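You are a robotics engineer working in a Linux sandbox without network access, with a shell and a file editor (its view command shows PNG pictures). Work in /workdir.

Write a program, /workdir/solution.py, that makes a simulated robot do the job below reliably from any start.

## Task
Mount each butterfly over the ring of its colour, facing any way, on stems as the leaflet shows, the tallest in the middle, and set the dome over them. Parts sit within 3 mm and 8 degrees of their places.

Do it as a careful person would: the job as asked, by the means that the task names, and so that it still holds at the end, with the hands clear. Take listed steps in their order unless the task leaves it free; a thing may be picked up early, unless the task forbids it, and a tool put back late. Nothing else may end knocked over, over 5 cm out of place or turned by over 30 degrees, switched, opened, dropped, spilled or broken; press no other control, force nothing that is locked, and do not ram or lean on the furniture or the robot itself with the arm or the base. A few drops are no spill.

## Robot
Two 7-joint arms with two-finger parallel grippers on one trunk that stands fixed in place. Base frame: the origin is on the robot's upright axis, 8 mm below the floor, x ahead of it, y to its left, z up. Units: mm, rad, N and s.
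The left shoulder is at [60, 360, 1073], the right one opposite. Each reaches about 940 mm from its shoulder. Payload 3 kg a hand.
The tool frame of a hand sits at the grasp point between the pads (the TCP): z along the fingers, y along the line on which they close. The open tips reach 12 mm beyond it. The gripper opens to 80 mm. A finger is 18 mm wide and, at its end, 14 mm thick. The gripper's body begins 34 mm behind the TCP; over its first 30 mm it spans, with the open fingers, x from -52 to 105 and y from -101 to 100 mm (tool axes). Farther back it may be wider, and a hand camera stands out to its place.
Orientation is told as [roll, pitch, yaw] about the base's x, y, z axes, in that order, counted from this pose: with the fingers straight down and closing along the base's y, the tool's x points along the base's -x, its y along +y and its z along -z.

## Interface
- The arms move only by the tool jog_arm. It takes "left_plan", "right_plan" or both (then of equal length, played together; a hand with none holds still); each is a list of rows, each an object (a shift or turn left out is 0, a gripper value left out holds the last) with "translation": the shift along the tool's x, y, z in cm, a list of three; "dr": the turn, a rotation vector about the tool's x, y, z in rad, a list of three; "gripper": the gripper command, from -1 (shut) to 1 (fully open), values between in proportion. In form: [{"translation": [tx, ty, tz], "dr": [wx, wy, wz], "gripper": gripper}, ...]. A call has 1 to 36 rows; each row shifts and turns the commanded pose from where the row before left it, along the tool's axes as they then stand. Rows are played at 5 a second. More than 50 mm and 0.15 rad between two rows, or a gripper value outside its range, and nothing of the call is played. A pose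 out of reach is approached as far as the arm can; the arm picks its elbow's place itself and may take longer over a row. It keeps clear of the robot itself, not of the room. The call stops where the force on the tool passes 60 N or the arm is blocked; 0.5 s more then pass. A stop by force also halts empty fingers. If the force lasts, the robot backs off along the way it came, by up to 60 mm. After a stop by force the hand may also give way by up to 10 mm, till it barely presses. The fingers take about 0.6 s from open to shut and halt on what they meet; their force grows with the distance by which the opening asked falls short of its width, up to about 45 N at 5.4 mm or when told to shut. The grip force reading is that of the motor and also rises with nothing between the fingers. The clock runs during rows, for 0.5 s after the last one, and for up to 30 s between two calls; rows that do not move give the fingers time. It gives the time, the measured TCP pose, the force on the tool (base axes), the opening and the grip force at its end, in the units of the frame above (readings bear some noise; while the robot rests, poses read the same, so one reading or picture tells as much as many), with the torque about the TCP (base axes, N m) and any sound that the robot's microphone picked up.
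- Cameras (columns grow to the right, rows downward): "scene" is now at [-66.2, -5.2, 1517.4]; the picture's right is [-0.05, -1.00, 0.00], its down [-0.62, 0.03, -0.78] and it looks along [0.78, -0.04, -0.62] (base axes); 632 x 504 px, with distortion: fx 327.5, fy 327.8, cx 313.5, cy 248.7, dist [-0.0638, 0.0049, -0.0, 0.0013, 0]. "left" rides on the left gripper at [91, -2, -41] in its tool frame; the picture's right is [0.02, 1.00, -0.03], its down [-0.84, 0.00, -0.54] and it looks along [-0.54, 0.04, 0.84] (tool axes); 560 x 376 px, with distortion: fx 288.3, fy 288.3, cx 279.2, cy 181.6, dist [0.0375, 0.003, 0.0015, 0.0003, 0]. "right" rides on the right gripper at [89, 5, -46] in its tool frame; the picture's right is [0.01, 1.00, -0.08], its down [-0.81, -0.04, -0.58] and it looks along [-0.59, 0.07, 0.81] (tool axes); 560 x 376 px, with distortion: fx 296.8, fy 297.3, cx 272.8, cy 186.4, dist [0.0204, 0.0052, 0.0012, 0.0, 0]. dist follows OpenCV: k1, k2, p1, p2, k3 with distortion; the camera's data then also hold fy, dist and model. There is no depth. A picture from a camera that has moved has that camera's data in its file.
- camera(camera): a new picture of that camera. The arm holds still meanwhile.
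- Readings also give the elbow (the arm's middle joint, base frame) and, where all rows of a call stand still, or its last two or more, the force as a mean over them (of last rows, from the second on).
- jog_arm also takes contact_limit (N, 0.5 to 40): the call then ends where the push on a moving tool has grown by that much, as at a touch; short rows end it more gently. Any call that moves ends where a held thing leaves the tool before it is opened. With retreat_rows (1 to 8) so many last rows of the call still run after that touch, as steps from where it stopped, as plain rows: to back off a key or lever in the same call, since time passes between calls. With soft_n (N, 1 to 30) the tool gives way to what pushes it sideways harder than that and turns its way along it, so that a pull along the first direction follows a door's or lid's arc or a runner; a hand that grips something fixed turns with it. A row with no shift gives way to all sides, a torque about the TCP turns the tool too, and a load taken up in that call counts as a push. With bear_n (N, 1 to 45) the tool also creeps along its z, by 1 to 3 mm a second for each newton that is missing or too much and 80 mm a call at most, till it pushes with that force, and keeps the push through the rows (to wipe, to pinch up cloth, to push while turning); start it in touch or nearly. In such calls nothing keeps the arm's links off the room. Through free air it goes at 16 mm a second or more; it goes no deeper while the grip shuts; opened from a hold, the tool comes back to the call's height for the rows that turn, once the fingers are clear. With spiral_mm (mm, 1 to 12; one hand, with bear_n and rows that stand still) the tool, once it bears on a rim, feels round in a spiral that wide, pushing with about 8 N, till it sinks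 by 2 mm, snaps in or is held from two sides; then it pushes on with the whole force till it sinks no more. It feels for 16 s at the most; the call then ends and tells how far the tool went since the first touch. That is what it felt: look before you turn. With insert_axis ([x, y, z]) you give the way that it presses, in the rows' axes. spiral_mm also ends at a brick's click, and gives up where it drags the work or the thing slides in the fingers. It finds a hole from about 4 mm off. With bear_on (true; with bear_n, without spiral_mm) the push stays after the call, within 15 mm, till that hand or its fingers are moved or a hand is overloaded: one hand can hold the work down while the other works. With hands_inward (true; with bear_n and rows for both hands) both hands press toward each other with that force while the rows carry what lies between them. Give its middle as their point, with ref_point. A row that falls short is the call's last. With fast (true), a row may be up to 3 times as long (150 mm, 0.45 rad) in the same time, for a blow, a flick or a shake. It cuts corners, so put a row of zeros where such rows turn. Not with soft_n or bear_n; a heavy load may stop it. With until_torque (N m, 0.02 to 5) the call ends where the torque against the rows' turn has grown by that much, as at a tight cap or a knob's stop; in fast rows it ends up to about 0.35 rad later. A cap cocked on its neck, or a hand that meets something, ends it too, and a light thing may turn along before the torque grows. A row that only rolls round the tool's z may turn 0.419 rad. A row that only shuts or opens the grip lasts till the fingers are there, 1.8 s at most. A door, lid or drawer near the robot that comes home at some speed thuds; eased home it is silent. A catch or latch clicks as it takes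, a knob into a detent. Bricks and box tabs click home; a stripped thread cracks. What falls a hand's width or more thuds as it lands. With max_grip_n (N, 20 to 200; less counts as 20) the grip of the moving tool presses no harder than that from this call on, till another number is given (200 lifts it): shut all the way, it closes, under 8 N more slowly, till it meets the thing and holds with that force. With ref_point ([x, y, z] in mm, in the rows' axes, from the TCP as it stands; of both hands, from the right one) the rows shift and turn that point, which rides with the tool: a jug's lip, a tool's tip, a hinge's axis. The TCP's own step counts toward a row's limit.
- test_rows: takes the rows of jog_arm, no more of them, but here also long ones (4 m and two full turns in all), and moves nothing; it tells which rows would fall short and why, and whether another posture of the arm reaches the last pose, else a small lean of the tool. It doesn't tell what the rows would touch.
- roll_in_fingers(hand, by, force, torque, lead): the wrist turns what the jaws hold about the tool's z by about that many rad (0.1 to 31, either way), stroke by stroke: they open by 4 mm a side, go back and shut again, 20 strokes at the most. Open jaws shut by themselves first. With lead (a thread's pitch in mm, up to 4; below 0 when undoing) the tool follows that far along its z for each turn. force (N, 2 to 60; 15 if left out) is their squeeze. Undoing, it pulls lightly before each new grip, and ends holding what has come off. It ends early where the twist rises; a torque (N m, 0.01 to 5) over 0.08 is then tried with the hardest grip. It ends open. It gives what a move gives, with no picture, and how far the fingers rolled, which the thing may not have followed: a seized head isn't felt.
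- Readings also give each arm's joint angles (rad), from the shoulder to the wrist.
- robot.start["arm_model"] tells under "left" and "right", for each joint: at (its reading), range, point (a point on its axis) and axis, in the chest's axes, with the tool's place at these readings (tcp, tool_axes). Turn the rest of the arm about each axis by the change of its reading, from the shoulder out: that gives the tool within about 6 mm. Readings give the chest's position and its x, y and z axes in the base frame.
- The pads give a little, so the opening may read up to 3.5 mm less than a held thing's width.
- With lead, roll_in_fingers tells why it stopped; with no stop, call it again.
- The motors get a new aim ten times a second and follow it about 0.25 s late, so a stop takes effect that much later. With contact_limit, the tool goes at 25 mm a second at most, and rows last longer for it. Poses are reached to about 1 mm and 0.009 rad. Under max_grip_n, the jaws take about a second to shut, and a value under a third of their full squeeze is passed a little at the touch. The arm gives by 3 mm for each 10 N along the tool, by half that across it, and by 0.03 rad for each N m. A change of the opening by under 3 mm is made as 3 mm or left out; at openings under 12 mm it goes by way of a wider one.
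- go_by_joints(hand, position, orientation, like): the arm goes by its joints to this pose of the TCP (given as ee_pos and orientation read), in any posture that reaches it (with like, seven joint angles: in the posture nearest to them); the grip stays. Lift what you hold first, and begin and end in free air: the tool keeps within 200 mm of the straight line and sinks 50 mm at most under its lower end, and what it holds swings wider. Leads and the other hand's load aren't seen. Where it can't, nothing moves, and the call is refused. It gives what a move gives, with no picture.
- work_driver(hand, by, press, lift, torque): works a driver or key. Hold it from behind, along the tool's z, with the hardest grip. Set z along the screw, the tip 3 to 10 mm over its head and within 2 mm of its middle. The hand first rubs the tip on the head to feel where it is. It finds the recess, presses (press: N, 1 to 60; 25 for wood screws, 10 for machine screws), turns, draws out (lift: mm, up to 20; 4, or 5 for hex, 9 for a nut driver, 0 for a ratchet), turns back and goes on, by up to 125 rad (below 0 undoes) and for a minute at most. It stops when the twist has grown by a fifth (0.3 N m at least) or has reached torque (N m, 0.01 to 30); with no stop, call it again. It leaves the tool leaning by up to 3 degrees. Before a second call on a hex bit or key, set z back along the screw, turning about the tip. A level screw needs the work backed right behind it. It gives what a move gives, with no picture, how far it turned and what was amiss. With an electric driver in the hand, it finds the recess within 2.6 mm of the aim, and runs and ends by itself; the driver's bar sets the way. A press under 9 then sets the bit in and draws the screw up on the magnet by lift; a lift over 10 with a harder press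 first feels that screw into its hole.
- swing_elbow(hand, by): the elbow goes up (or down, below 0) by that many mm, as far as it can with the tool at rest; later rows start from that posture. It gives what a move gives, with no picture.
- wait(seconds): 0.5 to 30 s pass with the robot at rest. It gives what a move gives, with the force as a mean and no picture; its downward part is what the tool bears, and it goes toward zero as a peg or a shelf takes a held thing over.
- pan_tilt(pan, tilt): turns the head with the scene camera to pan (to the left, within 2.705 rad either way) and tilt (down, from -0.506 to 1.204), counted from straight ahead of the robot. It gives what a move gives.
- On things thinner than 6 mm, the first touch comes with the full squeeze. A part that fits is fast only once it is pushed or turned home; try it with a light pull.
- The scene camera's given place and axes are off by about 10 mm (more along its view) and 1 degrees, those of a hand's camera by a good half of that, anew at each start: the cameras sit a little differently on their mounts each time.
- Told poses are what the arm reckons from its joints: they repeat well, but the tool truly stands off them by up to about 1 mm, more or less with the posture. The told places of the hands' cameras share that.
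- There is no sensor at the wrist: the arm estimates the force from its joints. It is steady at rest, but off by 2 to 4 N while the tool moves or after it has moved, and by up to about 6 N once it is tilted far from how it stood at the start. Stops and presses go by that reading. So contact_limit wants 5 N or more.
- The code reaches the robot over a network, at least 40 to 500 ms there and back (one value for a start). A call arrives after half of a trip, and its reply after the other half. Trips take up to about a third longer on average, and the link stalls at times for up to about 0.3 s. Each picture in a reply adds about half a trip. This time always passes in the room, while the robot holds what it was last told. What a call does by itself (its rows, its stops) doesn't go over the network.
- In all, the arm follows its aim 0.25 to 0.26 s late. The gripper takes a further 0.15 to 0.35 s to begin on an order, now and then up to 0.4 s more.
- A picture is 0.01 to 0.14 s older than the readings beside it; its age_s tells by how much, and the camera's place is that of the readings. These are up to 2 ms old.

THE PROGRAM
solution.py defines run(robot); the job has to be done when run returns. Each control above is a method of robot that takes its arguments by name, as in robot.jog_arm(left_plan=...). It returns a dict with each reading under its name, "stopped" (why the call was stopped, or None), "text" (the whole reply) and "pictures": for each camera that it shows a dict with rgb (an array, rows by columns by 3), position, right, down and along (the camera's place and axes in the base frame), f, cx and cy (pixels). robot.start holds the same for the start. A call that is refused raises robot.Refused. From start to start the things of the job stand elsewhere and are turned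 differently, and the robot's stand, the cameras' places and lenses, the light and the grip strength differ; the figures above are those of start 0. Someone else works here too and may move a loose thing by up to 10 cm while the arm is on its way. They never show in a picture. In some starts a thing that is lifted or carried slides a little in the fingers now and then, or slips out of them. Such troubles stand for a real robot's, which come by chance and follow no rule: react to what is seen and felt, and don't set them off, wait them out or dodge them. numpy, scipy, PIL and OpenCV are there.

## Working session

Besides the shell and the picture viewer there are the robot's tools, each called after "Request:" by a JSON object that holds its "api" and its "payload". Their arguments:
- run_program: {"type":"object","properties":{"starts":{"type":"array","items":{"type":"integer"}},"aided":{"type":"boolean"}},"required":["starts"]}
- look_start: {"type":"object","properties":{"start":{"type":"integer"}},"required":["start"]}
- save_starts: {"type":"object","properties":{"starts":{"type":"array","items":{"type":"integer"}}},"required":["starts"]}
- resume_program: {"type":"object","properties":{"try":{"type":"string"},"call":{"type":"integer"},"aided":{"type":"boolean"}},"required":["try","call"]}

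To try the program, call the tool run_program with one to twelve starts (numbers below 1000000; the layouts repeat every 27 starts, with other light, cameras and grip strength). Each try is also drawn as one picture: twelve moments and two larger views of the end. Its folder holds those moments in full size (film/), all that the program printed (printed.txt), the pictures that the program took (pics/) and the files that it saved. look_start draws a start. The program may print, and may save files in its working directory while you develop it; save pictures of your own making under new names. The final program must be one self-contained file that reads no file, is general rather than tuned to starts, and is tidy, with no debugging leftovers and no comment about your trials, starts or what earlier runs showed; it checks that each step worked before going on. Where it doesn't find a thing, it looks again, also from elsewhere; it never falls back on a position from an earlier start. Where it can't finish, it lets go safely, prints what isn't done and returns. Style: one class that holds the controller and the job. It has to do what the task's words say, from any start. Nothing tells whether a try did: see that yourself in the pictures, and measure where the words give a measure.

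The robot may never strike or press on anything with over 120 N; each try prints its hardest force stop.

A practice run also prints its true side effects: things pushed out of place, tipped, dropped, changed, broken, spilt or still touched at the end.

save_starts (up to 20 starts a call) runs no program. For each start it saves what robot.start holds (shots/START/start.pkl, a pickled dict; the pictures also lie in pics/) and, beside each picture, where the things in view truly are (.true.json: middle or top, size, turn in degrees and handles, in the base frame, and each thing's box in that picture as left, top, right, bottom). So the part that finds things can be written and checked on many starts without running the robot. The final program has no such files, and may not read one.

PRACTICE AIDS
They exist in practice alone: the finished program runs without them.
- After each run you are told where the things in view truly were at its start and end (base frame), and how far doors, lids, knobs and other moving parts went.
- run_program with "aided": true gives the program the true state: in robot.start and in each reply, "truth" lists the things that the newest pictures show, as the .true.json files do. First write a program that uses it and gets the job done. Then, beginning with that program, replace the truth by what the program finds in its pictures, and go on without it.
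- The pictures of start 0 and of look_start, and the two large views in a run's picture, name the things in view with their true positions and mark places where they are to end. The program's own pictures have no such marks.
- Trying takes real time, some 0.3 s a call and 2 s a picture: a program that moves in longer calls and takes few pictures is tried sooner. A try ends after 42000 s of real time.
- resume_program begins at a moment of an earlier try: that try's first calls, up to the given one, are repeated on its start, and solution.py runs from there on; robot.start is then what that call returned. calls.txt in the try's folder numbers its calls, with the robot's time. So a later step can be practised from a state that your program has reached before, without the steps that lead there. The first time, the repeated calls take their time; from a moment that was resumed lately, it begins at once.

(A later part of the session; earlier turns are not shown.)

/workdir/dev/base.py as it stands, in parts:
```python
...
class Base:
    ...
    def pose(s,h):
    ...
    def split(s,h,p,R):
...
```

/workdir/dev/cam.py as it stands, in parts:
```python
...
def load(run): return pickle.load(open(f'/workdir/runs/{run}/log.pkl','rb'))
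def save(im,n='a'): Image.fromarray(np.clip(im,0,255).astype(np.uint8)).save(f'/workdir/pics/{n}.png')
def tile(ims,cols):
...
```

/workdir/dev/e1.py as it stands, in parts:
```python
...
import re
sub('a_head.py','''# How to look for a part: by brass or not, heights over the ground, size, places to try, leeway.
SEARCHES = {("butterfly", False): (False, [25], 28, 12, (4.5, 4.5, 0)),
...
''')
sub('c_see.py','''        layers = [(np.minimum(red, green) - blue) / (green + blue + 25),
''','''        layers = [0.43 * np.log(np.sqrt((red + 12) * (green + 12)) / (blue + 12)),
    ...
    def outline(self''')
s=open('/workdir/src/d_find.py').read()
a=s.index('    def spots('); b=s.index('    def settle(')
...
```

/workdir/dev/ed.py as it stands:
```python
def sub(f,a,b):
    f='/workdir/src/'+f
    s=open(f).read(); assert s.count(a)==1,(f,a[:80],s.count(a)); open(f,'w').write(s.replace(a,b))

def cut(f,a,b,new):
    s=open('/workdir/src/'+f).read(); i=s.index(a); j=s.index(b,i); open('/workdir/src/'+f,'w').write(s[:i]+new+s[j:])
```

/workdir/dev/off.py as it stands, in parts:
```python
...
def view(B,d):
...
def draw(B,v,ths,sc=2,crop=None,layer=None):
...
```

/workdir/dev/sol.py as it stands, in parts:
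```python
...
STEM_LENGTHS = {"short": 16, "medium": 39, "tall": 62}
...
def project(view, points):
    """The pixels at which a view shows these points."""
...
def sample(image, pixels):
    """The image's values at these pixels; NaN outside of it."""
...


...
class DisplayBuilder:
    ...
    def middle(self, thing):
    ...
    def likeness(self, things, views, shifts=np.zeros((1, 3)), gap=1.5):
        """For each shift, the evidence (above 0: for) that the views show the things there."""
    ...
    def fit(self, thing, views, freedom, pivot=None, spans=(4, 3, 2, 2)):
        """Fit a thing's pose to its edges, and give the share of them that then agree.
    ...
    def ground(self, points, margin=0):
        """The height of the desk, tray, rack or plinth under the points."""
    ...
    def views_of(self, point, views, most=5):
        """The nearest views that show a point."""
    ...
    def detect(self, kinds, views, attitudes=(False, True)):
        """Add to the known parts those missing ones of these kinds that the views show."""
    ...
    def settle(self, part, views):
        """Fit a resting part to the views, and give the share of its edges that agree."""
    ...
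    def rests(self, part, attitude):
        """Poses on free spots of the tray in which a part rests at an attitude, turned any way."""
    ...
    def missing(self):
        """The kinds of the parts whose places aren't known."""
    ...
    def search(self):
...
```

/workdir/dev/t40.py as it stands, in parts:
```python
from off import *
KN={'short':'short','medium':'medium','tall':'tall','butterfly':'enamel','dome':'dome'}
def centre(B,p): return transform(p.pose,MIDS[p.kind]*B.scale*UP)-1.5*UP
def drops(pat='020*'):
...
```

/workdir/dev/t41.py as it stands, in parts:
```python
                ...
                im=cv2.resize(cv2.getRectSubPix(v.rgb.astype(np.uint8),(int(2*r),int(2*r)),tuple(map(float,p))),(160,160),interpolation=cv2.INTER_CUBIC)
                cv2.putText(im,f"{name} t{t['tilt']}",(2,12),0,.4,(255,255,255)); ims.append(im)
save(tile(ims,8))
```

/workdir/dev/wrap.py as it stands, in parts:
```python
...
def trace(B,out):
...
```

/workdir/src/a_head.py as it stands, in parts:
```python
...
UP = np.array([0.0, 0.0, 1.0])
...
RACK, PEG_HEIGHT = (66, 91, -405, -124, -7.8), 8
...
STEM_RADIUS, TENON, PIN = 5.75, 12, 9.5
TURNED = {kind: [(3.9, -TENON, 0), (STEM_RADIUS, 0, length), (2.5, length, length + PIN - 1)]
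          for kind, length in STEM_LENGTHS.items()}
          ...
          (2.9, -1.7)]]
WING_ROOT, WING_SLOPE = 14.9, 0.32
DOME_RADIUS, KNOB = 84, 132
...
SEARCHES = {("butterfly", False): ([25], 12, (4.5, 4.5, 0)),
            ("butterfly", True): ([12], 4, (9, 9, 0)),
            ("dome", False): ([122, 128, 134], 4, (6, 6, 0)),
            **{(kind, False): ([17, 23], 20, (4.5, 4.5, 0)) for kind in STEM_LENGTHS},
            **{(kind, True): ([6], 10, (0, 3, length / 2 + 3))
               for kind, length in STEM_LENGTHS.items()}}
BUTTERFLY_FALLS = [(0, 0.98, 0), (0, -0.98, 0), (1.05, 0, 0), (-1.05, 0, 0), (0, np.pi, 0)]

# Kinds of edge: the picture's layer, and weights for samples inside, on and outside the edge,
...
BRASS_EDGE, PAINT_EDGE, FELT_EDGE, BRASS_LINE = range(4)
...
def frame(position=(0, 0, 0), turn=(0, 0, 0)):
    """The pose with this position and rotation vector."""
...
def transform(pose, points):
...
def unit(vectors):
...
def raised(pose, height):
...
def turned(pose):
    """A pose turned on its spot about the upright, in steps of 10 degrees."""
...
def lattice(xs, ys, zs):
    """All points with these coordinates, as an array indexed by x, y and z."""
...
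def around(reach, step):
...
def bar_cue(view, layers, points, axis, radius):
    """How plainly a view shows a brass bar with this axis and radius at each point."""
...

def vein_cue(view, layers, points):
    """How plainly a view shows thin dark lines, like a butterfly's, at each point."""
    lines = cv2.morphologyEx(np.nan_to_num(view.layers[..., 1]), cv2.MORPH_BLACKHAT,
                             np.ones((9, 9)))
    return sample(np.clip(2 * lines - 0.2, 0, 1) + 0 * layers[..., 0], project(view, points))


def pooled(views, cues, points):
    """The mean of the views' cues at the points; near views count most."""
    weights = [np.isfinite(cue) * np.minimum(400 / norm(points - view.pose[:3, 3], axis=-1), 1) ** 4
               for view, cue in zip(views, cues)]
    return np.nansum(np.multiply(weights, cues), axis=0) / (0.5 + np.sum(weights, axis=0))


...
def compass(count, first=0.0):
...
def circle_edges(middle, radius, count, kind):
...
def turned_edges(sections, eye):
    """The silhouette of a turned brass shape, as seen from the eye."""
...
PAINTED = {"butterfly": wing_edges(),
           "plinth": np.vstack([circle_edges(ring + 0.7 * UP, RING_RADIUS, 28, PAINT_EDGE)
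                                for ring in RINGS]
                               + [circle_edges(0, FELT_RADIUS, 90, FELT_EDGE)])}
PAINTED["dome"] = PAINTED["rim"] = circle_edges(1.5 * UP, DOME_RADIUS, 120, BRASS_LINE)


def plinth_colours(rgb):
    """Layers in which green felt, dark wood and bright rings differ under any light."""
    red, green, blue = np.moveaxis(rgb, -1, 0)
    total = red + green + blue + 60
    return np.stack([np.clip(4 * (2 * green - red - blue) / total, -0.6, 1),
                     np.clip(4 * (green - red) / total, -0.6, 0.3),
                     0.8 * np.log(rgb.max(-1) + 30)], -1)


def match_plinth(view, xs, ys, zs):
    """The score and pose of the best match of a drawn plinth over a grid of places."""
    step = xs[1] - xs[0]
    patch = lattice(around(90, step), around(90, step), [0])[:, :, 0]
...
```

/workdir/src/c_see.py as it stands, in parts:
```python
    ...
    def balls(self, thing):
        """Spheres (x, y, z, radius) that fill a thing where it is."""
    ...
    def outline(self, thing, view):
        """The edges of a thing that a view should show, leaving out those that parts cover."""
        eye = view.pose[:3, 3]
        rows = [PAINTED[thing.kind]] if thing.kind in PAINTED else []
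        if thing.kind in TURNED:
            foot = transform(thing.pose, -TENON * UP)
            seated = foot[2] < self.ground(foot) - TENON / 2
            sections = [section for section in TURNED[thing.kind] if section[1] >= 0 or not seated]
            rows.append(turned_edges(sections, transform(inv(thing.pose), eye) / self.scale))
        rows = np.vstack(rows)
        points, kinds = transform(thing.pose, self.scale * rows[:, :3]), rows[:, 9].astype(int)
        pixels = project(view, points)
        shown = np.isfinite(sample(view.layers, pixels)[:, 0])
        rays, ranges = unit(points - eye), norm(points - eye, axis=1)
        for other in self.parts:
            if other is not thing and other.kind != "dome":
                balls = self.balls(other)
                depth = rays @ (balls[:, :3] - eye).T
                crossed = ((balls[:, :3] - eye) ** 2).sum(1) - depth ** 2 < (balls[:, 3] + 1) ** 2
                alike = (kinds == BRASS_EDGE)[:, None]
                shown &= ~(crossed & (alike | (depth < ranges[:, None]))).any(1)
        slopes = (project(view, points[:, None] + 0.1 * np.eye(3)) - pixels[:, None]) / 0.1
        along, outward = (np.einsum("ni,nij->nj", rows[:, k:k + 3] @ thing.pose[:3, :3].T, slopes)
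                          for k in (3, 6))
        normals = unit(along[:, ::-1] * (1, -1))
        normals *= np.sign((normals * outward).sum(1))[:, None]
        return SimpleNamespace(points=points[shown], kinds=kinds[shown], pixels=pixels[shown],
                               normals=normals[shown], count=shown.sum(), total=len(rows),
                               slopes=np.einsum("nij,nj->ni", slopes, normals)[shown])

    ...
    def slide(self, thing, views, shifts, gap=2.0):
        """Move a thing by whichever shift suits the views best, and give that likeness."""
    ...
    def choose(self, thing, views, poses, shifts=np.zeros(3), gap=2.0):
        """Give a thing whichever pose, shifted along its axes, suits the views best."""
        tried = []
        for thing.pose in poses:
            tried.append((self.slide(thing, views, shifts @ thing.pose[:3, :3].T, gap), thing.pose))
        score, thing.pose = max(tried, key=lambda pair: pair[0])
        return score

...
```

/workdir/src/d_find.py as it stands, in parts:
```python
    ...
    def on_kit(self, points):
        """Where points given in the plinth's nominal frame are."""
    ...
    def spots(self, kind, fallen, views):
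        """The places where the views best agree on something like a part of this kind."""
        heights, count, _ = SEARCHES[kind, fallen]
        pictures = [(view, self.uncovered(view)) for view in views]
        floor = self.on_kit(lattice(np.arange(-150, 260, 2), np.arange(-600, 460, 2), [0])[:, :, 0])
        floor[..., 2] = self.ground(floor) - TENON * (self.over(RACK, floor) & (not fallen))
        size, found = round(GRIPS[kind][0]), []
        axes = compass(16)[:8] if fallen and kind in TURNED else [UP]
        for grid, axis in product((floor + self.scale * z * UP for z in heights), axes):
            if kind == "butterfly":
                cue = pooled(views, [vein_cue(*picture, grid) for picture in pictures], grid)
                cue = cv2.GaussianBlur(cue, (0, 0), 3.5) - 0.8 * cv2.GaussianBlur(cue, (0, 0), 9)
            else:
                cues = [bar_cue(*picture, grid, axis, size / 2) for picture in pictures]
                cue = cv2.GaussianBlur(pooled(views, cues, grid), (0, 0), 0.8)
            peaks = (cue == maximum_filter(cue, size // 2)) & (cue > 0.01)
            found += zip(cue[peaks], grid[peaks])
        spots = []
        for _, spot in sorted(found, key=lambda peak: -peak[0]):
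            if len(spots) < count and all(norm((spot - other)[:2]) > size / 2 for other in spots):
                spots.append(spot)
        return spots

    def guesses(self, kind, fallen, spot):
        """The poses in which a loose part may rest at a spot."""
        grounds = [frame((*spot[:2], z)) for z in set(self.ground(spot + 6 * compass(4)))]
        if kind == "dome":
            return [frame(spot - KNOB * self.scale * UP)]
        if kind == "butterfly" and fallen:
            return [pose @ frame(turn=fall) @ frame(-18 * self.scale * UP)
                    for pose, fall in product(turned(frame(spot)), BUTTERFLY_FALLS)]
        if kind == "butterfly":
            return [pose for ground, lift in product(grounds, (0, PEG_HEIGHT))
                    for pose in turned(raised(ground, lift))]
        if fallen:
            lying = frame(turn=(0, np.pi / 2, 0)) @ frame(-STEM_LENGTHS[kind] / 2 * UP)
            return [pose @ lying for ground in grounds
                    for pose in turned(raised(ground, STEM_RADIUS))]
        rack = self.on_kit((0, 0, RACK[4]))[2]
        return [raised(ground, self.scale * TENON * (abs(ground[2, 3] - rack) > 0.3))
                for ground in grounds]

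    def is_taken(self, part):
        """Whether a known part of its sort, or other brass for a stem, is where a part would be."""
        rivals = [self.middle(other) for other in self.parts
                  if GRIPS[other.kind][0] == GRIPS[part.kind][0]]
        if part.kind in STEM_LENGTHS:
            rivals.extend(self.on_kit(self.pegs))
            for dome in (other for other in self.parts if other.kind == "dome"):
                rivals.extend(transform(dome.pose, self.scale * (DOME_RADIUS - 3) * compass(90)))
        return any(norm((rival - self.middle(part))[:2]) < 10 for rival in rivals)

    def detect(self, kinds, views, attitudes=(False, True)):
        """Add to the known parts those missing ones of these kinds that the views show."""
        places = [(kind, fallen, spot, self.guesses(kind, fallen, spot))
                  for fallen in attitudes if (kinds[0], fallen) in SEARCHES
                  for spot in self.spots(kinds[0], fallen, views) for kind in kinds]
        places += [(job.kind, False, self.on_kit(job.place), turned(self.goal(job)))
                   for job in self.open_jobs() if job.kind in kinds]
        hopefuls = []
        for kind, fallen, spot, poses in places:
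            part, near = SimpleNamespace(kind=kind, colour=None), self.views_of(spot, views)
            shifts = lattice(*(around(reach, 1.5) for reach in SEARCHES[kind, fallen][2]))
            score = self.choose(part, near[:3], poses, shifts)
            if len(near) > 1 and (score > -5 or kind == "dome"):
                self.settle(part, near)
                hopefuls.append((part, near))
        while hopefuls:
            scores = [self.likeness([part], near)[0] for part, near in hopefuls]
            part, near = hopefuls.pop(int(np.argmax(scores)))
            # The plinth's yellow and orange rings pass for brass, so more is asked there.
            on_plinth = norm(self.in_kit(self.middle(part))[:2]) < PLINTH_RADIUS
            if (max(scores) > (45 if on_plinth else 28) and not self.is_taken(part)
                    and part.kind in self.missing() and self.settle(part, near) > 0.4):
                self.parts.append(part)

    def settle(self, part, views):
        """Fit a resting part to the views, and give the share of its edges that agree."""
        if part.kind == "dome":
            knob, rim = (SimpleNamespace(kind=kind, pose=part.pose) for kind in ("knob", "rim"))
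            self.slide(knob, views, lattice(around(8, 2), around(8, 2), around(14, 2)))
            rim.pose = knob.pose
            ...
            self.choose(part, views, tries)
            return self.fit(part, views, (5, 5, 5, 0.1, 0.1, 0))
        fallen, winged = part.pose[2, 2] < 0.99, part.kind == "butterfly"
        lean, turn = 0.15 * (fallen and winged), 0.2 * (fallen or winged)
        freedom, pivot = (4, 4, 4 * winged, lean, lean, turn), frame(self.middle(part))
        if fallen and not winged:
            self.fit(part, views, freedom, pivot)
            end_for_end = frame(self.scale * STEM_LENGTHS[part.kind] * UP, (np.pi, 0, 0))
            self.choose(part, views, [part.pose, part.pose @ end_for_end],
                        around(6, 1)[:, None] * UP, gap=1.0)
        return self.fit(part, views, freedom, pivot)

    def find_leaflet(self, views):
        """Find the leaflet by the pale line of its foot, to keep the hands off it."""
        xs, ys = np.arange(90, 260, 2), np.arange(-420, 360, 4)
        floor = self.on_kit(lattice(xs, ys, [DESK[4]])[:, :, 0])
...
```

View /workdir/pics/a.png

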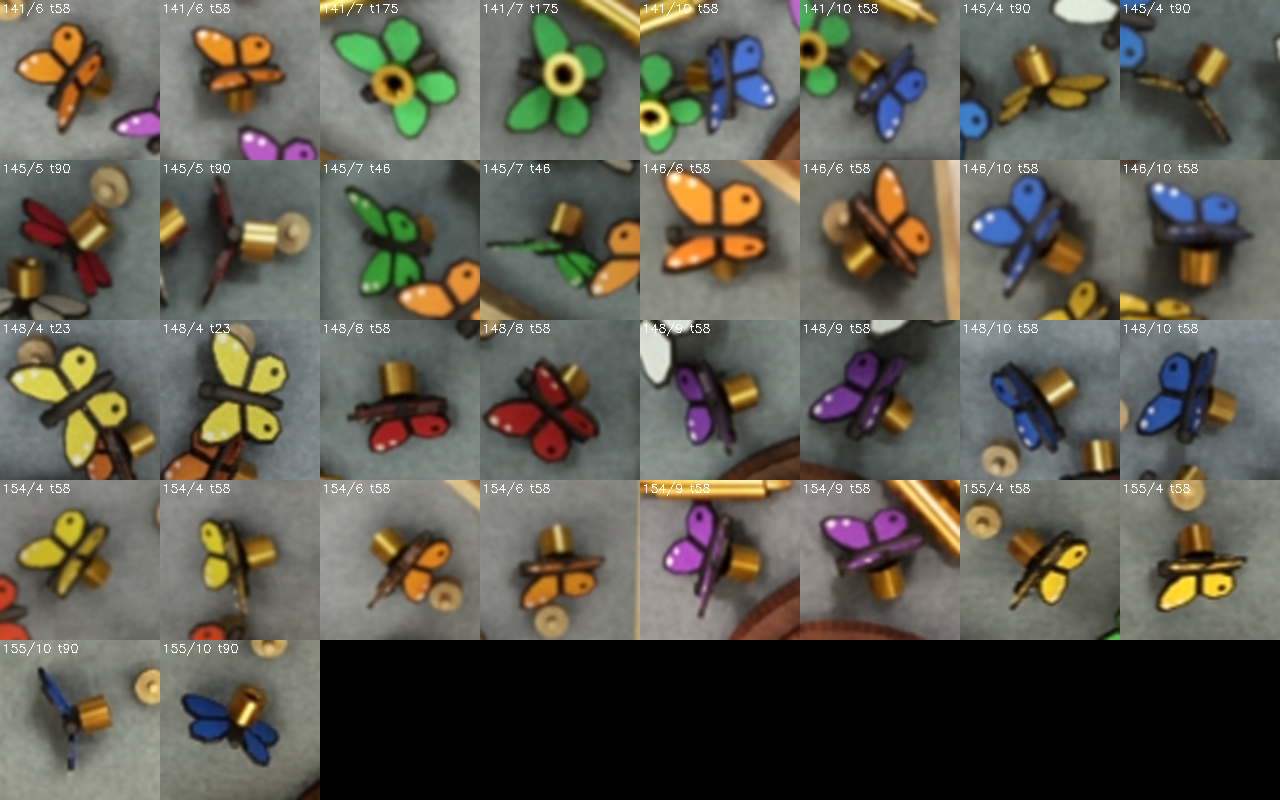

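```bash
cd /workdir/dev; cat > t42.py <<'E'
from t40 import *
sel=sys.argv[1:]; tot=[0,0,0,0]
for i,(name,B,V,T,new) in enumerate(drops()):
    if name not in sel and str(i%2) not in sel: continue
    fam=['butterfly'] if B.lost.kind=='butterfly' else list(STEM_LENGTHS)
    if ('B' in sel and fam[0]!='butterfly') or ('S' in sel and fam[0]=='butterfly'): continue
    n=len(B.parts); t0=time.time(); B.detect([k for k in fam if k in B.missing()],V); o=''; got=[]
    for p in B.parts[n:]:
        C=[t for t in T if t['kind']==p.kind]; c=centre(B,p); t=min(C,key=lambda t:norm(t['centre']-c),default=None); tl=np.degrees(np.arccos(np.clip(p.pose[2,2],-1,1)))
        sc=B.likeness([p],B.views_of(c,V))[0]
        if t and norm(t['centre']-c)<3.5 and abs(tl-t['tilt'])<7: got.append(id(t)); tot[0]+=1; o+=f' ok{sc:.0f}' if any(t is u for u in new) else ''
        else: tot[1]+=1; o+=f" BAD {p.kind[0]} t{tl:.0f} s{sc:.0f} d{norm(t['centre']-c) if t else 999:.0f}" +(f"(t{t['tilt']})" if t else '')
    for t in new:
        tot[3]+=1
        if id(t) not in got: tot[2]+=1; o+=f" MISS {t['kind'][0]} t{t['tilt']} v{len(B.views_of(np.array(t['centre']),V))}"
    if 'BAD' in o or 'MISS' in o or name in sel: print(name,round(time.time()-t0),o,flush=True)
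    os.makedirs('/tmp/d',exist_ok=True); pickle.dump((n,B.parts),open('/tmp/d/'+name.replace('/','_'),'wb'))
print('ok,bad,newmissed,new',tot)
E
export OMP_NUM_THREADS=1 OPENBLAS_NUM_THREADS=1; (python t42.py 0 > /tmp/o0 & python t42.py 1 > /tmp/o1; wait); sort /tmp/o0 /tmp/o1
```

```text
141/2 13  MISS s t90 v4
141/8 4  ok177 BAD b t53 s61 d3(t175)
145/1 10  BAD t t90 s99 d21(t63) MISS t t63 v4
145/2 13  MISS s t90 v2
145/4 3  MISS b t90 v4
145/5 3  MISS b t90 v4 MISS b t90 v4
145/7 3  MISS b t46 v4
146/10 3  MISS b t58 v4 MISS b t77 v4
148/10 3  BAD b t0 s46 d6(t23) MISS b t58 v4
148/2 14  MISS s t90 v4
148/3 14  BAD s t90 s123 d2(t79) BAD m t90 s75 d24(t90) MISS s t79 v4
148/4 3  BAD b t165 s107 d11(t23) MISS b t23 v4
148/7 4  ok189 BAD b t164 s114 d11(t23)
148/8 4  BAD b t161 s42 d5(t23) MISS b t58 v4
148/9 4  MISS b t58 v4
154/10 4  BAD b t57 s80 d4(t58) MISS b t0 v4
154/4 3  MISS b t58 v4
154/7 4  ok180 BAD b t59 s98 d5(t58)
154/9 4  MISS b t58 v4
155/0 4  BAD m t90 s85 d932(t90) MISS m t90 v2
155/1 12  BAD m t90 s105 d900(t90) MISS t t68 v4
155/10 4  MISS b t90 v4
155/2 19  ok119 BAD m t90 s118 d900(t90)
155/3 12  BAD t t90 s123 d267(t68) BAD s t90 s58 d70(t90) BAD m t90 s64 d1113(t90) MISS s t90 v4
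155/4 4  BAD b t157 s39 d6(t58) MISS b t58 v4
ok,bad,newmissed,new [54, 7, 12, 31]
ok,bad,newmissed,new [58, 10, 11, 31]
```

```bash
cd /workdir/dev; cat > /tmp/e.py <<'E'
from ed import *
sub('a_head.py','''PAINTED["dome"] = PAINTED["rim"] = circle_edges(1.5 * UP, DOME_RADIUS, 120, BRASS_LINE)
''','''PAINTED["dome"] = PAINTED["rim"] = circle_edges(1.5 * UP, DOME_RADIUS, 120, BRASS_LINE)


def fallen_edges(eye):
    """The edges of a fallen butterfly's fields and socket that its wings leave in view."""
    rows = np.vstack([PAINTED["butterfly"], turned_edges(SOCKET, eye)])
    for side in (1, -1):
        points, normal = rows[:, :3], np.array([-side * WING_SLOPE, 0, 1])
        rays = unit(eye - points)
        reach = (WING_ROOT - points @ normal) / (rays @ normal + 1e-9)
        x, y, _ = (points + reach[:, None] * rays).T
        edge_on = (abs(reach) < 0.1) & (abs(rays @ normal) < 0.3)
        rows = rows[~edge_on & ((reach < 0.1) | (abs(side * x - 9) > 10) | (abs(y) > 15))]
    return rows
''')
sub('a_head.py','WING_ROOT, WING_SLOPE = 14.9, 0.32','WING_ROOT, WING_SLOPE, SOCKET = 14.9, 0.32, [(6, 0, 10)]')
sub('c_see.py','''        rows = [PAINTED[thing.kind]] if thing.kind in PAINTED else []
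        if thing.kind in TURNED:''','''        own_eye = transform(inv(thing.pose), eye) / self.scale
        rows = [PAINTED[thing.kind]] if thing.kind in PAINTED else []
        if thing.kind == "butterfly" and thing.pose[2, 2] < 0.98:
            rows = [fallen_edges(own_eye)]
        elif thing.kind in TURNED:''')
sub('c_see.py','turned_edges(sections, transform(inv(thing.pose), eye) / self.scale))','turned_edges(sections, own_eye))')
E
PYTHONPATH=. python /tmp/e.py; cat > t43.py <<'E'
from t40 import *
ims=[]; out={}
falls=[(0,a,0) for a in (.45,-.45,1.01,-1.01,1.35,-1.35,np.pi)]+[(a,0,0) for a in (1.57,-1.57,1.05,-1.05)]
for i,(name,B,V,T,new) in enumerate(drops()):
    for t in new:
        if t['kind']=='butterfly' and t['tilt']>10:
            c=np.array(t['centre'])+1.5*UP; near=B.views_of(c,V); R=[]
            for f in falls:
                p=SimpleNamespace(kind='butterfly',colour=None)
                s=B.choose(p,near,[q@frame(turn=f)@frame(-11.7*B.scale*UP) for q in turned(frame(c))],lattice(around(1.5,1.5),around(1.5,1.5),[0]))
                a=B.settle(p,near); a=B.settle(p,near); R.append((B.likeness([p],near)[0],s,a,f,p))
            R.sort(key=lambda r:-r[0]); l,s,a,f,p=R[0]; b=B.balls(p)
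            print(name,t['tilt'],round(l),round(s),round(a,2),f,'up',p.pose[2,:3],'d',(centre(B,p)-t['centre']).round(1),'low',round(min(b[:,2]-b[:,3])-B.ground(c),1),'2nd',round(R[1][0]),R[1][3])
            out.setdefault(name,[]).append(p)
            if len(ims)<24 and (t['tilt']!=58 or len(ims)<4): ims+=[draw(B,v,[p],4,200) for v in near[:2]]
save(tile(ims,6)); pickle.dump(out,open('/tmp/falls.pkl','wb'))
E
python t43.py
```

```text
141/6 58 150 122 0.77 (0, 1.01, 0) up [-0.8  0.1  0.5] d [-0.3 -1.  -1.8] low -3.0 2nd 150 (0, 1.35, 0)
141/7 175 220 235 0.73 (0, 3.141592653589793, 0) up [-0.  0. -1.] d [-0.1 -0.6 -1. ] low -1.5 2nd 52 (1.05, 0, 0)
141/10 58 173 -28 0.91 (0, -0.45, 0) up [0.8 0.2 0.5] d [-0.5  0.2 -1. ] low -2.4 2nd 173 (0, -1.35, 0)
145/4 90 105 -10 0.68 (-1.05, 0, 0) up [ 0. -1.  0.] d [ 0.2  0.8 -0.2] low -1.5 2nd 105 (-1.57, 0, 0)
145/5 90 44 36 0.59 (-1.57, 0, 0) up [ 0. -1.  0.] d [-0.8 -0.3 -0.9] low -2.5 2nd 4 (1.57, 0, 0)
145/5 90 122 118 0.57 (-1.57, 0, 0) up [ 0. -1.  0.] d [ 0.1 -0.7 -1.1] low -2.6 2nd 52 (-1.05, 0, 0)
145/7 46 89 43 0.63 (-1.05, 0, 0) up [ 0.3 -0.7  0.7] d [-0.1  0.3 -0.3] low -1.0 2nd 39 (1.05, 0, 0)
146/6 58 186 64 0.84 (0, 1.35, 0) up [-0.8  0.2  0.5] d [-0.4 -0.3 -0.6] low -2.5 2nd 186 (0, 1.01, 0)
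146/10 58 116 109 0.68 (0, 1.01, 0) up [-0.8  0.1  0.6] d [ 0.5  0.3 -0.8] low -2.1 2nd 73 (0, -1.01, 0)
146/10 77 118 45 0.71 (0, 1.01, 0) up [-0.9  0.2  0.3] d [-0.2 -0.3 -0.6] low -1.3 2nd 118 (0, 1.35, 0)
148/4 23 203 173 0.96 (0, 0.45, 0) up [-0.4  0.2  0.9] d [-0.1 -0.4 -0.7] low 0.9 2nd 203 (0, 1.01, 0)
148/8 58 174 123 0.82 (0, -1.01, 0) up [0.8 0.2 0.5] d [ 1.3  1.2 -1. ] low -2.7 2nd 174 (0, -1.35, 0)
148/9 58 95 71 0.61 (0, 1.01, 0) up [-0.8  0.2  0.6] d [ 0.2  0.4 -1.9] low -2.2 2nd 61 (0, -1.35, 0)
148/10 58 85 60 0.6 (0, 1.01, 0) up [-0.8  0.2  0.6] d [ 0.1 -0.3 -0.9] low -1.4 2nd 68 (0, -1.01, 0)
154/4 58 158 95 0.7 (0, 1.01, 0) up [-0.8  0.2  0.5] d [ 1.1 -0.2 -3.5] low -4.2 2nd 158 (0, 1.35, 0)
154/6 58 158 143 0.79 (0, -1.01, 0) up [0.8 0.2 0.5] d [ 0.4  1.2 -1.4] low -2.6 2nd 158 (0, -1.35, 0)
154/9 58 89 69 0.55 (0, 1.01, 0) up [-0.9  0.2  0.5] d [-0.6 -0.9  0.4] low -1.6 2nd 64 (0, -1.01, 0)
155/4 58 166 48 0.89 (0, -1.35, 0) up [0.8 0.2 0.5] d [ 0.7  0.8 -0.9] low -2.1 2nd 166 (0, -1.01, 0)
155/10 90 122 22 0.68 (-1.05, 0, 0) up [-0. -1.  0.] d [ 0.2 -0.3 -3. ] low -2.2 2nd 121 (-1.57, 0, 0)
```

View /workdir/pics/a.png

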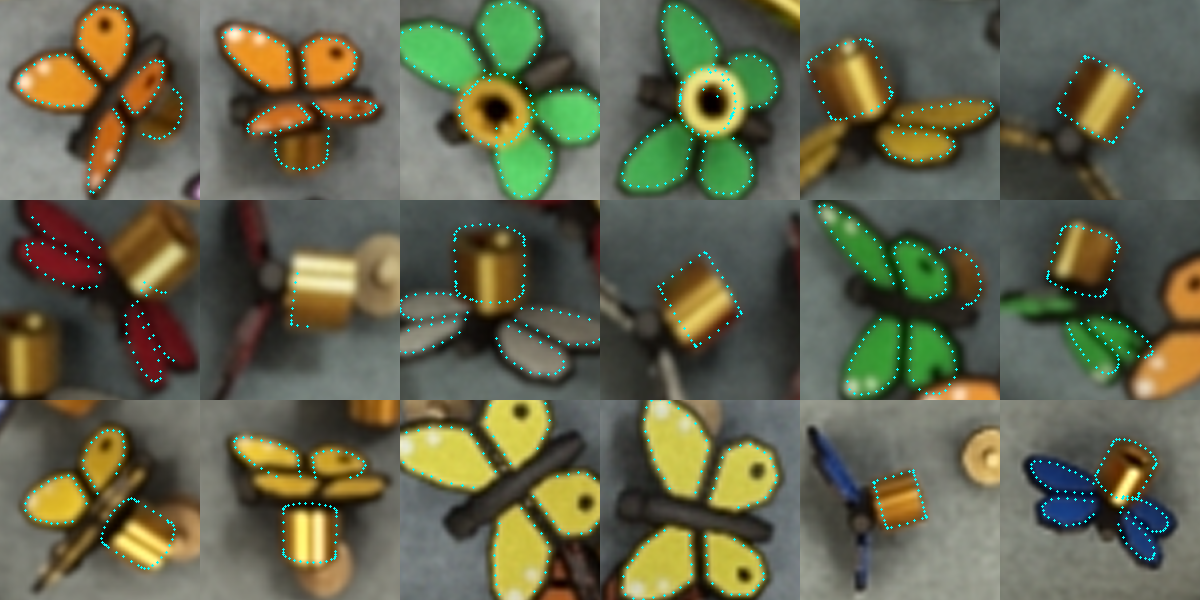

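```bash
cd /workdir/dev; cat > /tmp/e.py <<'E'
from ed import *
sub('a_head.py','[(6, 0, 10)]','[(5.6, 0, 10.5)]')
sub('a_head.py','''BUTTERFLY_FALLS = [(0, 0.98, 0), (0, -0.98, 0), (1.05, 0, 0), (-1.05, 0, 0), (0, np.pi, 0)]
''','''# The turns at which a fallen part rests. A butterfly's: on a side, leaning, on its head or back.
FALLS = {"butterfly": [(0.21, 0.99, 0), (0.21, -0.99, 0), (0.8, 0, 0), (-0.8, 0, 0), (-1.57, 0, 0),
                       (3.1, 0, 0)],
         **dict.fromkeys(STEM_LENGTHS, [(0, np.pi / 2 + lean, 0) for lean in (0, 0.35, -0.35)])}
''')
cut('d_find.py','    def guesses(','    def is_taken','''    def grounded(self, kind, attitude):
        """The pose at an attitude in which a part rests on the ground at the origin."""
        pose = frame(-attitude[:3, 3]) @ attitude
        balls = self.balls(SimpleNamespace(kind=kind, pose=pose))
        foot = (-self.scale * TENON * (kind in STEM_LENGTHS) if pose[2, 2] > 0.9
                else min(balls[:, 2] - balls[:, 3]) + 2 * (kind == "butterfly"))
        return frame(-np.append(balls[:, :2].mean(0), foot)) @ pose

    def guesses(self, kind, fallen, spot):
        """For each way in which a loose part may rest at a spot, the poses that it may have."""
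        if kind == "dome":
            return [[frame(spot - KNOB * self.scale * UP)]]
        grounds = [frame((*spot[:2], z)) for z in set(self.ground(spot + 6 * compass(4)))]
        if fallen:
            return [turned(ground) @ self.grounded(kind, frame(turn=fall))
                    for ground, fall in product(grounds, FALLS[kind])]
        if kind == "butterfly":
            return [turned(raised(*pair)) for pair in product(grounds, (0, PEG_HEIGHT))]
        rack = self.on_kit((0, 0, RACK[4]))[2]
        return ([[raised(ground, self.scale * TENON)] for ground in grounds]
                + [[ground] for ground in grounds if abs(ground[2, 3] - rack) < 0.3])

''')
sub('d_find.py','''        places = [(kind, fallen, spot, self.guesses(kind, fallen, spot))
                  for fallen in attitudes if (kinds[0], fallen) in SEARCHES
                  for spot in self.spots(kinds[0], fallen, views) for kind in kinds]
''','''        places = [(kind, fallen, spot, poses)
                  for fallen in attitudes if (kinds[0], fallen) in SEARCHES
                  for spot, kind in product(self.spots(kinds[0], fallen, views), kinds)
                  for poses in self.guesses(kind, fallen, spot)]
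''')
sub('d_find.py','''            if len(near) > 1 and (score > -5 or kind == "dome"):''','''            if len(near) > 1 and (score > (-30 if fallen else -5) or kind == "dome"):''')
cut('d_find.py','        fallen, winged = part.pose','    def find_leaflet','''        fallen, winged = part.pose[2, 2] < 0.99, part.kind == "butterfly"
        leaning = fallen and (winged or abs(part.pose[2, 2]) > 0.01)
        freedom = (4, 4, 4 * (winged or leaning), 0.15 * leaning, 0.15 * leaning,
                   0.2 * (fallen or winged))
        if fallen:
            self.fit(part, views, freedom, frame(self.middle(part)))
        if fallen and not winged:
            end_for_end = frame(self.scale * STEM_LENGTHS[part.kind] * UP, (np.pi, 0, 0))
            self.choose(part, views, [part.pose, part.pose @ end_for_end],
                        around(6, 1)[:, None] * UP, gap=1.0)
        return self.fit(part, views, freedom, frame(self.middle(part)))

''')
sub('a_head.py','("butterfly", True): ([12], 4, (9, 9, 0))','("butterfly", True): ([12], 6, (4.5, 4.5, 4.5))')
E
PYTHONPATH=. python /tmp/e.py; export OMP_NUM_THREADS=1 OPENBLAS_NUM_THREADS=1; python -c "import off"; (python t42.py 0 > /tmp/o0 & python t42.py 1 > /tmp/o1; wait); sort /tmp/o0 /tmp/o1
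```

```text
Still running in the background as job /tmp/bash_jobs.1000/adea543373de (pid 6280).
```

```bash
cat /tmp/bash_jobs.1000/adea543373de/std*
```

```text
141/2 42  MISS s t90 v4
141/7 10  BAD b t37 s47 d12(t175) BAD b t65 s34 d3(t58) MISS b t175 v4
145/2 43  BAD s t131 s57 d292(t90) MISS s t90 v2
145/3 59  BAD m t118 s157 d127(t0) ok139 BAD s t0 s47 d155(t90)
145/4 11  MISS b t90 v4
145/5 13  ok116 MISS b t90 v4
146/10 10  MISS b t58 v4 MISS b t77 v4
148/10 10  MISS b t58 v4
148/2 47  ok109 BAD m t101 s68 d25(t90)
148/8 13  BAD b t58 s33 d7(t23) MISS b t58 v4
148/9 12  ok86 BAD b t51 s44 d4(t23)
154/10 12  BAD b t57 s142 d4(t58) MISS b t0 v4
154/3 60  ok147 BAD s t100 s78 d4(t90)
154/4 11  BAD b t57 s149 d4(t58) MISS b t58 v4
154/6 12  ok152 BAD b t58 s147 d4(t58)
155/0 12  BAD m t90 s84 d932(t90) MISS m t90 v2
155/1 45  ok248 BAD m t81 s53 d930(t90)
155/10 12  MISS b t90 v4
155/3 45  BAD t t90 s123 d267(t68) BAD s t90 s58 d70(t90) BAD m t73 s70 d1106(t90) MISS s t90 v4
ok,bad,newmissed,new [68, 10, 4, 31]
ok,bad,newmissed,new [68, 7, 10, 31]
```

```bash
cd /workdir/dev; cat > t44.py <<'E'
from t40 import *
F=pickle.load(open('/tmp/falls.pkl','rb'))
def edgy(view,layers,points):
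    L=np.nan_to_num(view.layers*(4,1,3)); g=cv2.morphologyEx(L.astype(np.float32),cv2.MORPH_GRADIENT,np.ones((5,5))).max(-1)
    return sample(np.clip(1.5*g-.3,0,1)+0*layers[...,0],project(view,points))
def vein2(view,layers,points):
    lines = cv2.morphologyEx(np.nan_to_num(view.layers[..., 1]), cv2.MORPH_BLACKHAT,np.ones((9, 9)))
    sat=1-(view.rgb.min(-1)+10)/(view.rgb.max(-1)+10)
    return sample(np.clip(np.maximum(2*lines-.2,2*sat-.8),0,1)+0*layers[...,0],project(view,points))
old=sol.vein_cue; D=[x for x in drops() if x[0] in F]
for nm,c in (('vein',old),('edgy',edgy),('vein2',vein2)):
    sol.vein_cue=c; o=[]
    for name,B,V,T,new in D:
        S=np.array(B.spots('butterfly',True,V))
        for p in F[name]:
            d=norm((S-B.middle(p))[:,:2],axis=1); o.append(f'{d.min():.0f}@{d.argmin()}/{sum(t["kind"]=="butterfly" for t in T)}')
    print(nm,' '.join(o))
E
python t44.py
```

```text
vein 2@2/3 9@3/4 5@2/7 203@5/1 30@4/3 3@4/3 2@2/5 5@0/3 70@2/6 90@2/6 1@1/2 51@4/5 1@3/6 61@2/7 3@0/1 3@3/3 7@3/5 4@0/1 66@3/7
edgy 4@0/3 1@3/4 36@4/7 6@0/1 25@3/3 9@3/3 5@5/5 8@0/3 5@3/6 6@2/6 3@4/2 5@1/5 9@3/6 5@1/7 4@0/1 4@1/3 8@5/5 2@0/1 5@0/7
vein2 3@0/3 2@3/4 3@4/7 3@1/1 24@4/3 8@4/3 6@4/5 5@0/3 11@4/6 2@2/6 1@0/2 3@1/5 52@1/6 67@3/7 1@0/1 3@0/3 9@5/5 3@0/1 1@2/7
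```

```bash
cd /workdir/dev; cat > t44.py <<'E'
from t40 import *
F=pickle.load(open('/tmp/falls.pkl','rb')); SEARCHES['butterfly',True]=([12],10,(7.5,7.5,0))
def mk(n,a,b,w):
    def edgy(view,layers,points):
        g=cv2.morphologyEx(np.nan_to_num(view.layers*np.float32(w)),cv2.MORPH_GRADIENT,np.ones((n,n))).max(-1)
        return sample(np.clip(a*g-b,0,1)+0*layers[...,0],project(view,points))
    return edgy
D=[x for x in drops() if x[0] in F]
for a in ((5,1.5,.3,(4,1,3)),(5,2,.2,(0,1,0)),(3,2,.2,(0,1,0)),(9,2,.2,(0,1,0)),(3,2,.2,(4,1,3))):
    sol.vein_cue=mk(*a); o=[]
    for name,B,V,T,new in D:
        S=np.array(B.spots('butterfly',True,V))
        for p in F[name]:
            d=norm((S-B.middle(p))[:,:2],axis=1); o.append(f'{d.min():.0f}@{d.argmin()}')
    print(a,' '.join(o))
E
python t44.py
```

```text
(5, 1.5, 0.3, (4, 1, 3)) 4@0 1@3 3@6 6@0 25@3 9@3 5@5 8@0 5@3 6@2 3@4 5@1 9@3 5@1 4@0 4@1 8@5 2@0 5@0
(5, 2, 0.2, (0, 1, 0)) 2@0 7@2 2@7 6@0 31@1 2@1 3@2 5@0 5@5 4@2 6@1 4@0 6@2 5@6 3@0 3@1 5@4 3@0 1@3
(3, 2, 0.2, (0, 1, 0)) 2@0 4@3 1@6 6@0 31@1 2@1 3@2 4@1 4@6 4@1 2@1 4@4 4@3 5@8 3@0 3@1 6@4 3@0 1@4
(9, 2, 0.2, (0, 1, 0)) 2@1 10@2 36@8 3@0 30@5 2@5 39@5 9@1 9@4 13@3 10@0 4@4 52@6 63@4 3@0 3@1 9@2 2@0 2@2
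(3, 2, 0.2, (4, 1, 3)) 4@0 1@4 4@6 6@0 27@3 7@3 5@5 8@0 4@3 4@1 2@5 5@2 9@4 5@1 4@0 4@1 8@4 2@0 5@0
```

```bash
cd /workdir/dev; cat > /tmp/e.py <<'E'
from ed import *
cut('a_head.py','def vein_cue','def pooled','''def wing_cue(view, layers, points, fallen):
    """How plainly a view shows a butterfly's dark veins or, if it is fallen, any edge at all."""
    shape, size = (cv2.MORPH_GRADIENT, 5) if fallen else (cv2.MORPH_BLACKHAT, 9)
    lines = cv2.morphologyEx(np.nan_to_num(view.layers[..., 1]), shape, np.ones((size, size)))
    return sample(np.clip(2 * lines - 0.2, 0, 1) + 0 * layers[..., 0], project(view, points))


''')
sub('d_find.py','''                cue = pooled(views, [vein_cue(*picture, grid) for picture in pictures], grid)''','''                cue = pooled(views, [wing_cue(*seen, grid, fallen) for seen in pictures], grid)''')
sub('d_find.py','[bar_cue(*picture, grid, axis, size / 2) for picture in pictures]','[bar_cue(*seen, grid, axis, size / 2) for seen in pictures]')
sub('a_head.py','([12], 6, (4.5, 4.5, 4.5))','([12], 8, (7.5, 7.5, 0))')
sub('a_head.py','(0, 3, length / 2 + 3)','(length / 2 + 3, 3, 0)')
cut('c_see.py','''        """Give a thing whichever pose''','        score, thing.pose = max','''        """Give a thing whichever pose and shift suit the views best; x is the way it leans."""
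        tried = []
        for thing.pose in poses:
            lean = frame(turn=np.arctan2(thing.pose[1, 2], thing.pose[0, 2]) * UP)
            tried.append((self.slide(thing, views, transform(lean, shifts), gap), thing.pose))
''')
sub('d_find.py','around(6, 1)[:, None] * UP, gap=1.0','lattice(around(6, 1), [0], [0]), gap=1.0')
E
PYTHONPATH=. python /tmp/e.py; export OMP_NUM_THREADS=1 OPENBLAS_NUM_THREADS=1; python -c "import off"; sed -i 's/<3.5 and abs/<4.6 and abs/' t42.py; (python t42.py 0 B > /tmp/o0 & python t42.py 1 B > /tmp/o1; wait); sort /tmp/o0 /tmp/o1
cat > t45.py <<'E'
from t40 import *
ims=[]
for name,B,V,T,new in drops():
    if name in sys.argv[1:]:
        n,P=pickle.load(open('/tmp/d/'+name.replace('/','_'),'rb')); B.parts=P
        for t in new[:1]:
            c=np.array(t['centre'])+1.5*UP
            for v in B.views_of(c,V,2):
                p=project(v,c)*3+1; im=cv2.getRectSubPix(draw(B,v,P[n:],3),(240,240),tuple(map(float,p)))
                cv2.putText(im,f"{name} t{t['tilt']}",(2,12),0,.4,(255,255,255)); ims.append(im)
save(tile(ims,4))
E
python t45.py 141/2 145/2 155/3 148/2
```

```text
141/7 10  ok214 BAD b t66 s34 d3(t58)
145/5 13  ok116 MISS b t90 v4
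148/4 11  MISS b t23 v4
148/7 11  ok189 BAD b t0 s82 d4(t23)
148/8 13  ok165 BAD b t75 s45 d5(t23)
148/9 12  ok85 BAD b t55 s40 d3(t23)
154/5 11  ok193 BAD b t160 s23 d7(t58)
ok,bad,newmissed,new [53, 3, 2, 19]
ok,bad,newmissed,new [55, 2, 0, 20]
```

View /workdir/pics/a.png

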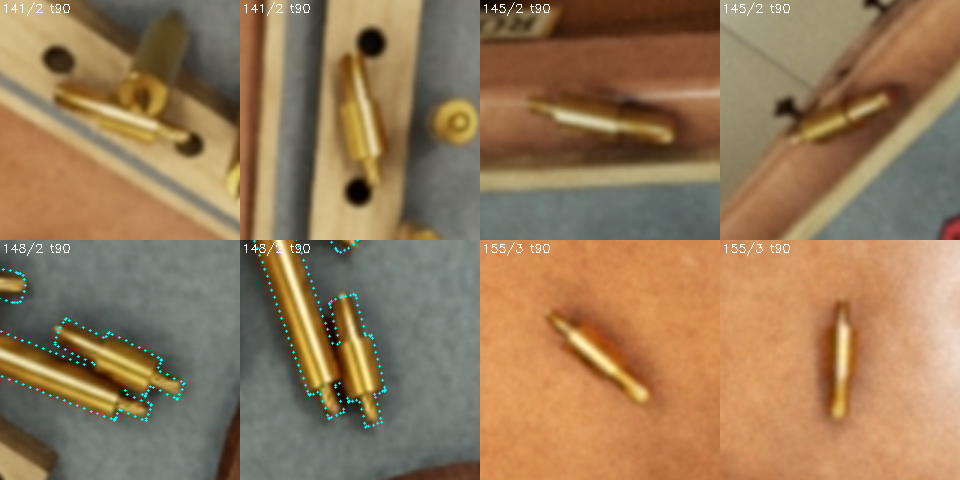

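```bash
cd /workdir/dev; cat > t46.py <<'E'
from t40 import *
SEARCHES['short',True]=([6],60,SEARCHES['short',True][2])
for name,B,V,T,new in drops():
    for t in new:
        if t['kind']!='butterfly' and t['tilt']>10 and name!='155/0':
            c=np.array(t['centre'])+1.5*UP; near=B.views_of(c,V); S=np.array(B.spots('short',True,V)); d=norm((S-c)[:,:2],axis=1); R=[]
            for g in B.guesses(t['kind'],True,c):
                p=SimpleNamespace(kind=t['kind']); s=B.choose(p,near[:3],g,lattice(around(4.5,1.5),around(1.5,1.5),[0])); a=B.settle(p,near); R.append((round(B.likeness([p],near)[0]),round(s),round(float(a),2)))
            print(name,t['kind'],t['tilt'],'rank',np.flatnonzero(d<STEM_LENGTHS[t['kind']]/2+3)[:2],R[:3])
E
python t46.py
```

```text
141/0 medium 90 rank [0 1] [(181, 124, 0.58), (177, 50, 0.64), (155, 50, 0.57)]
141/1 tall 90 rank [0 1] [(164, 123, 0.8), (163, 43, 0.78), (163, 41, 0.79)]
141/2 short 90 rank [19 26] [(66, 53, 0.57), (70, 60, 0.57), (73, 67, 0.59)]
145/1 tall 63 rank [0 9] [(56, 29, 0.36), (156, 105, 0.81), (156, 113, 0.81)]
145/2 short 90 rank [28 37] [(49, 43, 0.6), (24, 29, 0.46), (46, 32, 0.61)]
145/3 short 90 rank [1 2] [(135, 105, 0.73), (139, 88, 0.76), (139, 86, 0.74)]
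146/0 medium 90 rank [0 1] [(156, 113, 0.75), (159, 56, 0.76), (158, 58, 0.76)]
148/0 medium 90 rank [ 3 17] [(120, 90, 0.66), (126, 37, 0.79), (87, 55, 0.46)]
148/1 tall 90 rank [0 1] [(212, 142, 0.8), (74, 33, 0.45), (48, 19, 0.39)]
148/2 short 90 rank [12 28] [(97, 73, 0.63), (101, 70, 0.59), (83, 62, 0.54)]
148/3 short 79 rank [0 5] [(123, 99, 0.56), (142, 103, 0.75), (141, 98, 0.76)]
154/0 medium 90 rank [0 1] [(178, 129, 0.64), (179, 74, 0.7), (174, 63, 0.69)]
154/1 tall 90 rank [7 8] [(207, 120, 0.64), (-11, 5, 0.27), (39, 2, 0.38)]
154/3 short 90 rank [2 7] [(138, 96, 0.65), (147, 68, 0.68), (147, 72, 0.68)]
155/1 tall 68 rank [0 1] [(64, 36, 0.37), (248, 158, 0.77), (248, 171, 0.76)]
155/2 short 90 rank [1 3] [(119, 101, 0.71), (120, 98, 0.74), (120, 99, 0.74)]
155/3 short 90 rank [11 40] [(88, 69, 0.61), (91, 58, 0.61), (90, 65, 0.62)]
```

```bash
cd /workdir/dev; cat > /tmp/e.py <<'E'
from ed import *
sub('d_find.py','''                cue = cv2.GaussianBlur(pooled(views, cues, grid), (0, 0), 0.8)
''','''                cue = cv2.GaussianBlur(pooled(views, cues, grid), (0, 0), 0.8)
                if fallen:
                    # A bar that runs on and on is the rim of the tray or the rack.
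                    cue -= np.mean([np.roll(cue, np.rint(cells * axis[:2]).astype(int), (0, 1))
                                    for cells in (-28, -20, 20, 28)], axis=0)
''')
sub('d_find.py','''(kind in STEM_LENGTHS) if pose[2, 2] > 0.9
''','''(kind in STEM_LENGTHS) if pose[2, 2] > 0.99
''')
sub('a_head.py','''[(0.21, 0.99, 0), (0.21, -0.99, 0), (0.8, 0, 0), (-0.8, 0, 0), (-1.57, 0, 0),
                       (3.1, 0, 0)],''','''[(0.21, 0.99, 0), (0.21, -0.99, 0), (0, 0.4, 0), (0, -0.4, 0), (0.7, 0, 0),
                       (-0.7, 0, 0), (-1.57, 0, 0), (3.1, 0, 0)],''')
E
PYTHONPATH=. python /tmp/e.py; sed -i 's/,R\[:3\])/,end="; ")/; s/for g in B.guesses(t\[.kind.\],True,c):/for g in []:/' t46.py; python t46.py
```

```text
141/0 medium 90 rank [0 1]; 141/1 tall 90 rank [0 1]; 141/2 short 90 rank [17 52]; 145/1 tall 63 rank [0 7]; 145/2 short 90 rank [28 34]; 145/3 short 90 rank [1 2]; 146/0 medium 90 rank [0 1]; 148/0 medium 90 rank [ 2 11]; 148/1 tall 90 rank [0 1]; 148/2 short 90 rank [11 40]; 148/3 short 79 rank [0 1]; 154/0 medium 90 rank [0 1]; 154/1 tall 90 rank [ 6 11]; 154/3 short 90 rank [3 4]; 155/1 tall 68 rank [0 1]; 155/2 short 90 rank [2 5]; 155/3 short 90 rank [13 38]; 
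```

```bash
cd /workdir/dev; cat > /tmp/e.py <<'E'
from ed import *
cut('d_find.py','''                if fallen:
                    # A bar that''','''            peaks = (cue ==''','')
E
PYTHONPATH=. python /tmp/e.py; python - <<'E'
import glob,re,numpy as np
R={}
for f in sorted(glob.glob('/workdir/runs/01[79]*/trace.txt')):
    for blk in open(f).read().split('TAKE')[1:]:
        m=re.search(r'slide (\w+) (-?\d+).*\n(?:.*fit.*\n)?.*fit \w+ ([\d.]+) (\[.*?\])',blk)
        if m and m[1]!='knob': R.setdefault((m[1],'held w' in blk),[]).append((int(m[2]),float(m[3]),m[4],f.split('/')[3][9:]))
for k,v in R.items():
    print(k,len(v),'median',np.median([x[0] for x in v]),np.median([x[1] for x in v])); print('   ',sorted(v)[:6 if k[1] else 12]); print('   ',sorted(x[1] for x in v)[:6])
E
```

```text
('medium', True) 61 median 80.0 0.76
    [(47, 0.67, '[72, 71]', '127'), (49, 0.64, '[73, 73]', '125'), (50, 0.69, '[73, 75]', '125'), (58, 0.64, '[72, 66]', '130'), (59, 0.79, '[50, 61]', '113'), (62, 0.77, '[61, 77]', '129')]
    [0.56, 0.64, 0.64, 0.64, 0.67, 0.67]
('tall', True) 21 median 110.0 0.83
    [(92, 0.71, '[79, 82]', '113'), (95, 0.61, '[109, 108]', '2742'), (95, 0.63, '[107, 108]', '117'), (103, 0.86, '[95, 96]', '130'), (106, 0.85, '[95, 95]', '128'), (108, 0.67, '[110, 114]', '134')]
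    [0.61, 0.63, 0.67, 0.7, 0.71, 0.72]
('short', True) 64 median 63.5 0.68
    [(31, 0.5, '[55, 58]', '134'), (36, 0.54, '[62, 66]', '121'), (40, 0.53, '[25, 73]', '2742'), (42, 0.63, '[57, 58]', '134'), (44, 0.47, '[53, 56]', '129'), (46, 0.43, '[55, 53]', '132')]
    [0.43, 0.46, 0.46, 0.47, 0.5, 0.53]
('butterfly', True) 128 median 97.0 0.93
    [(40, 0.72, '[82, 82]', '121'), (68, 0.82, '[82, 82]', '2742'), (70, 0.78, '[82, 82]', '132'), (77, 0.89, '[82, 82]', '117'), (86, 0.86, '[82, 82]', '119'), (87, 0.79, '[82, 82]', '128')]
    [0.72, 0.75, 0.78, 0.79, 0.79, 0.79]
('rim', True) 17 median 79.0 0.64
    [(54, 0.66, '[161, 175]', '125'), (60, 0.61, '[161, 183]', '2777'), (64, 0.6, '[177, 178]', '121'), (67, 0.65, '[211, 211]', '130'), (68, 0.61, '[176, 180]', '134'), (70, 0.6, '[175, 181]', '2742')]
    [0.57, 0.57, 0.6, 0.6, 0.61, 0.61]
('short', False) 9 median 6.0 0.28
    [(-11, 0.24, '[66, 67]', '129'), (-10, 0.18, '[66, 71]', '129'), (-9, 0.15, '[62, 65]', '129'), (-7, 0.12, '[62, 66]', '129'), (6, 0.39, '[31, 27]', '129'), (25, 0.28, '[63, 65]', '127'), (62, 0.58, '[64, 52]', '2777'), (63, 0.58, '[64, 53]', '2777'), (65, 0.6, '[64, 55]', '2777')]
    [0.12, 0.15, 0.18, 0.24, 0.28, 0.39]
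```

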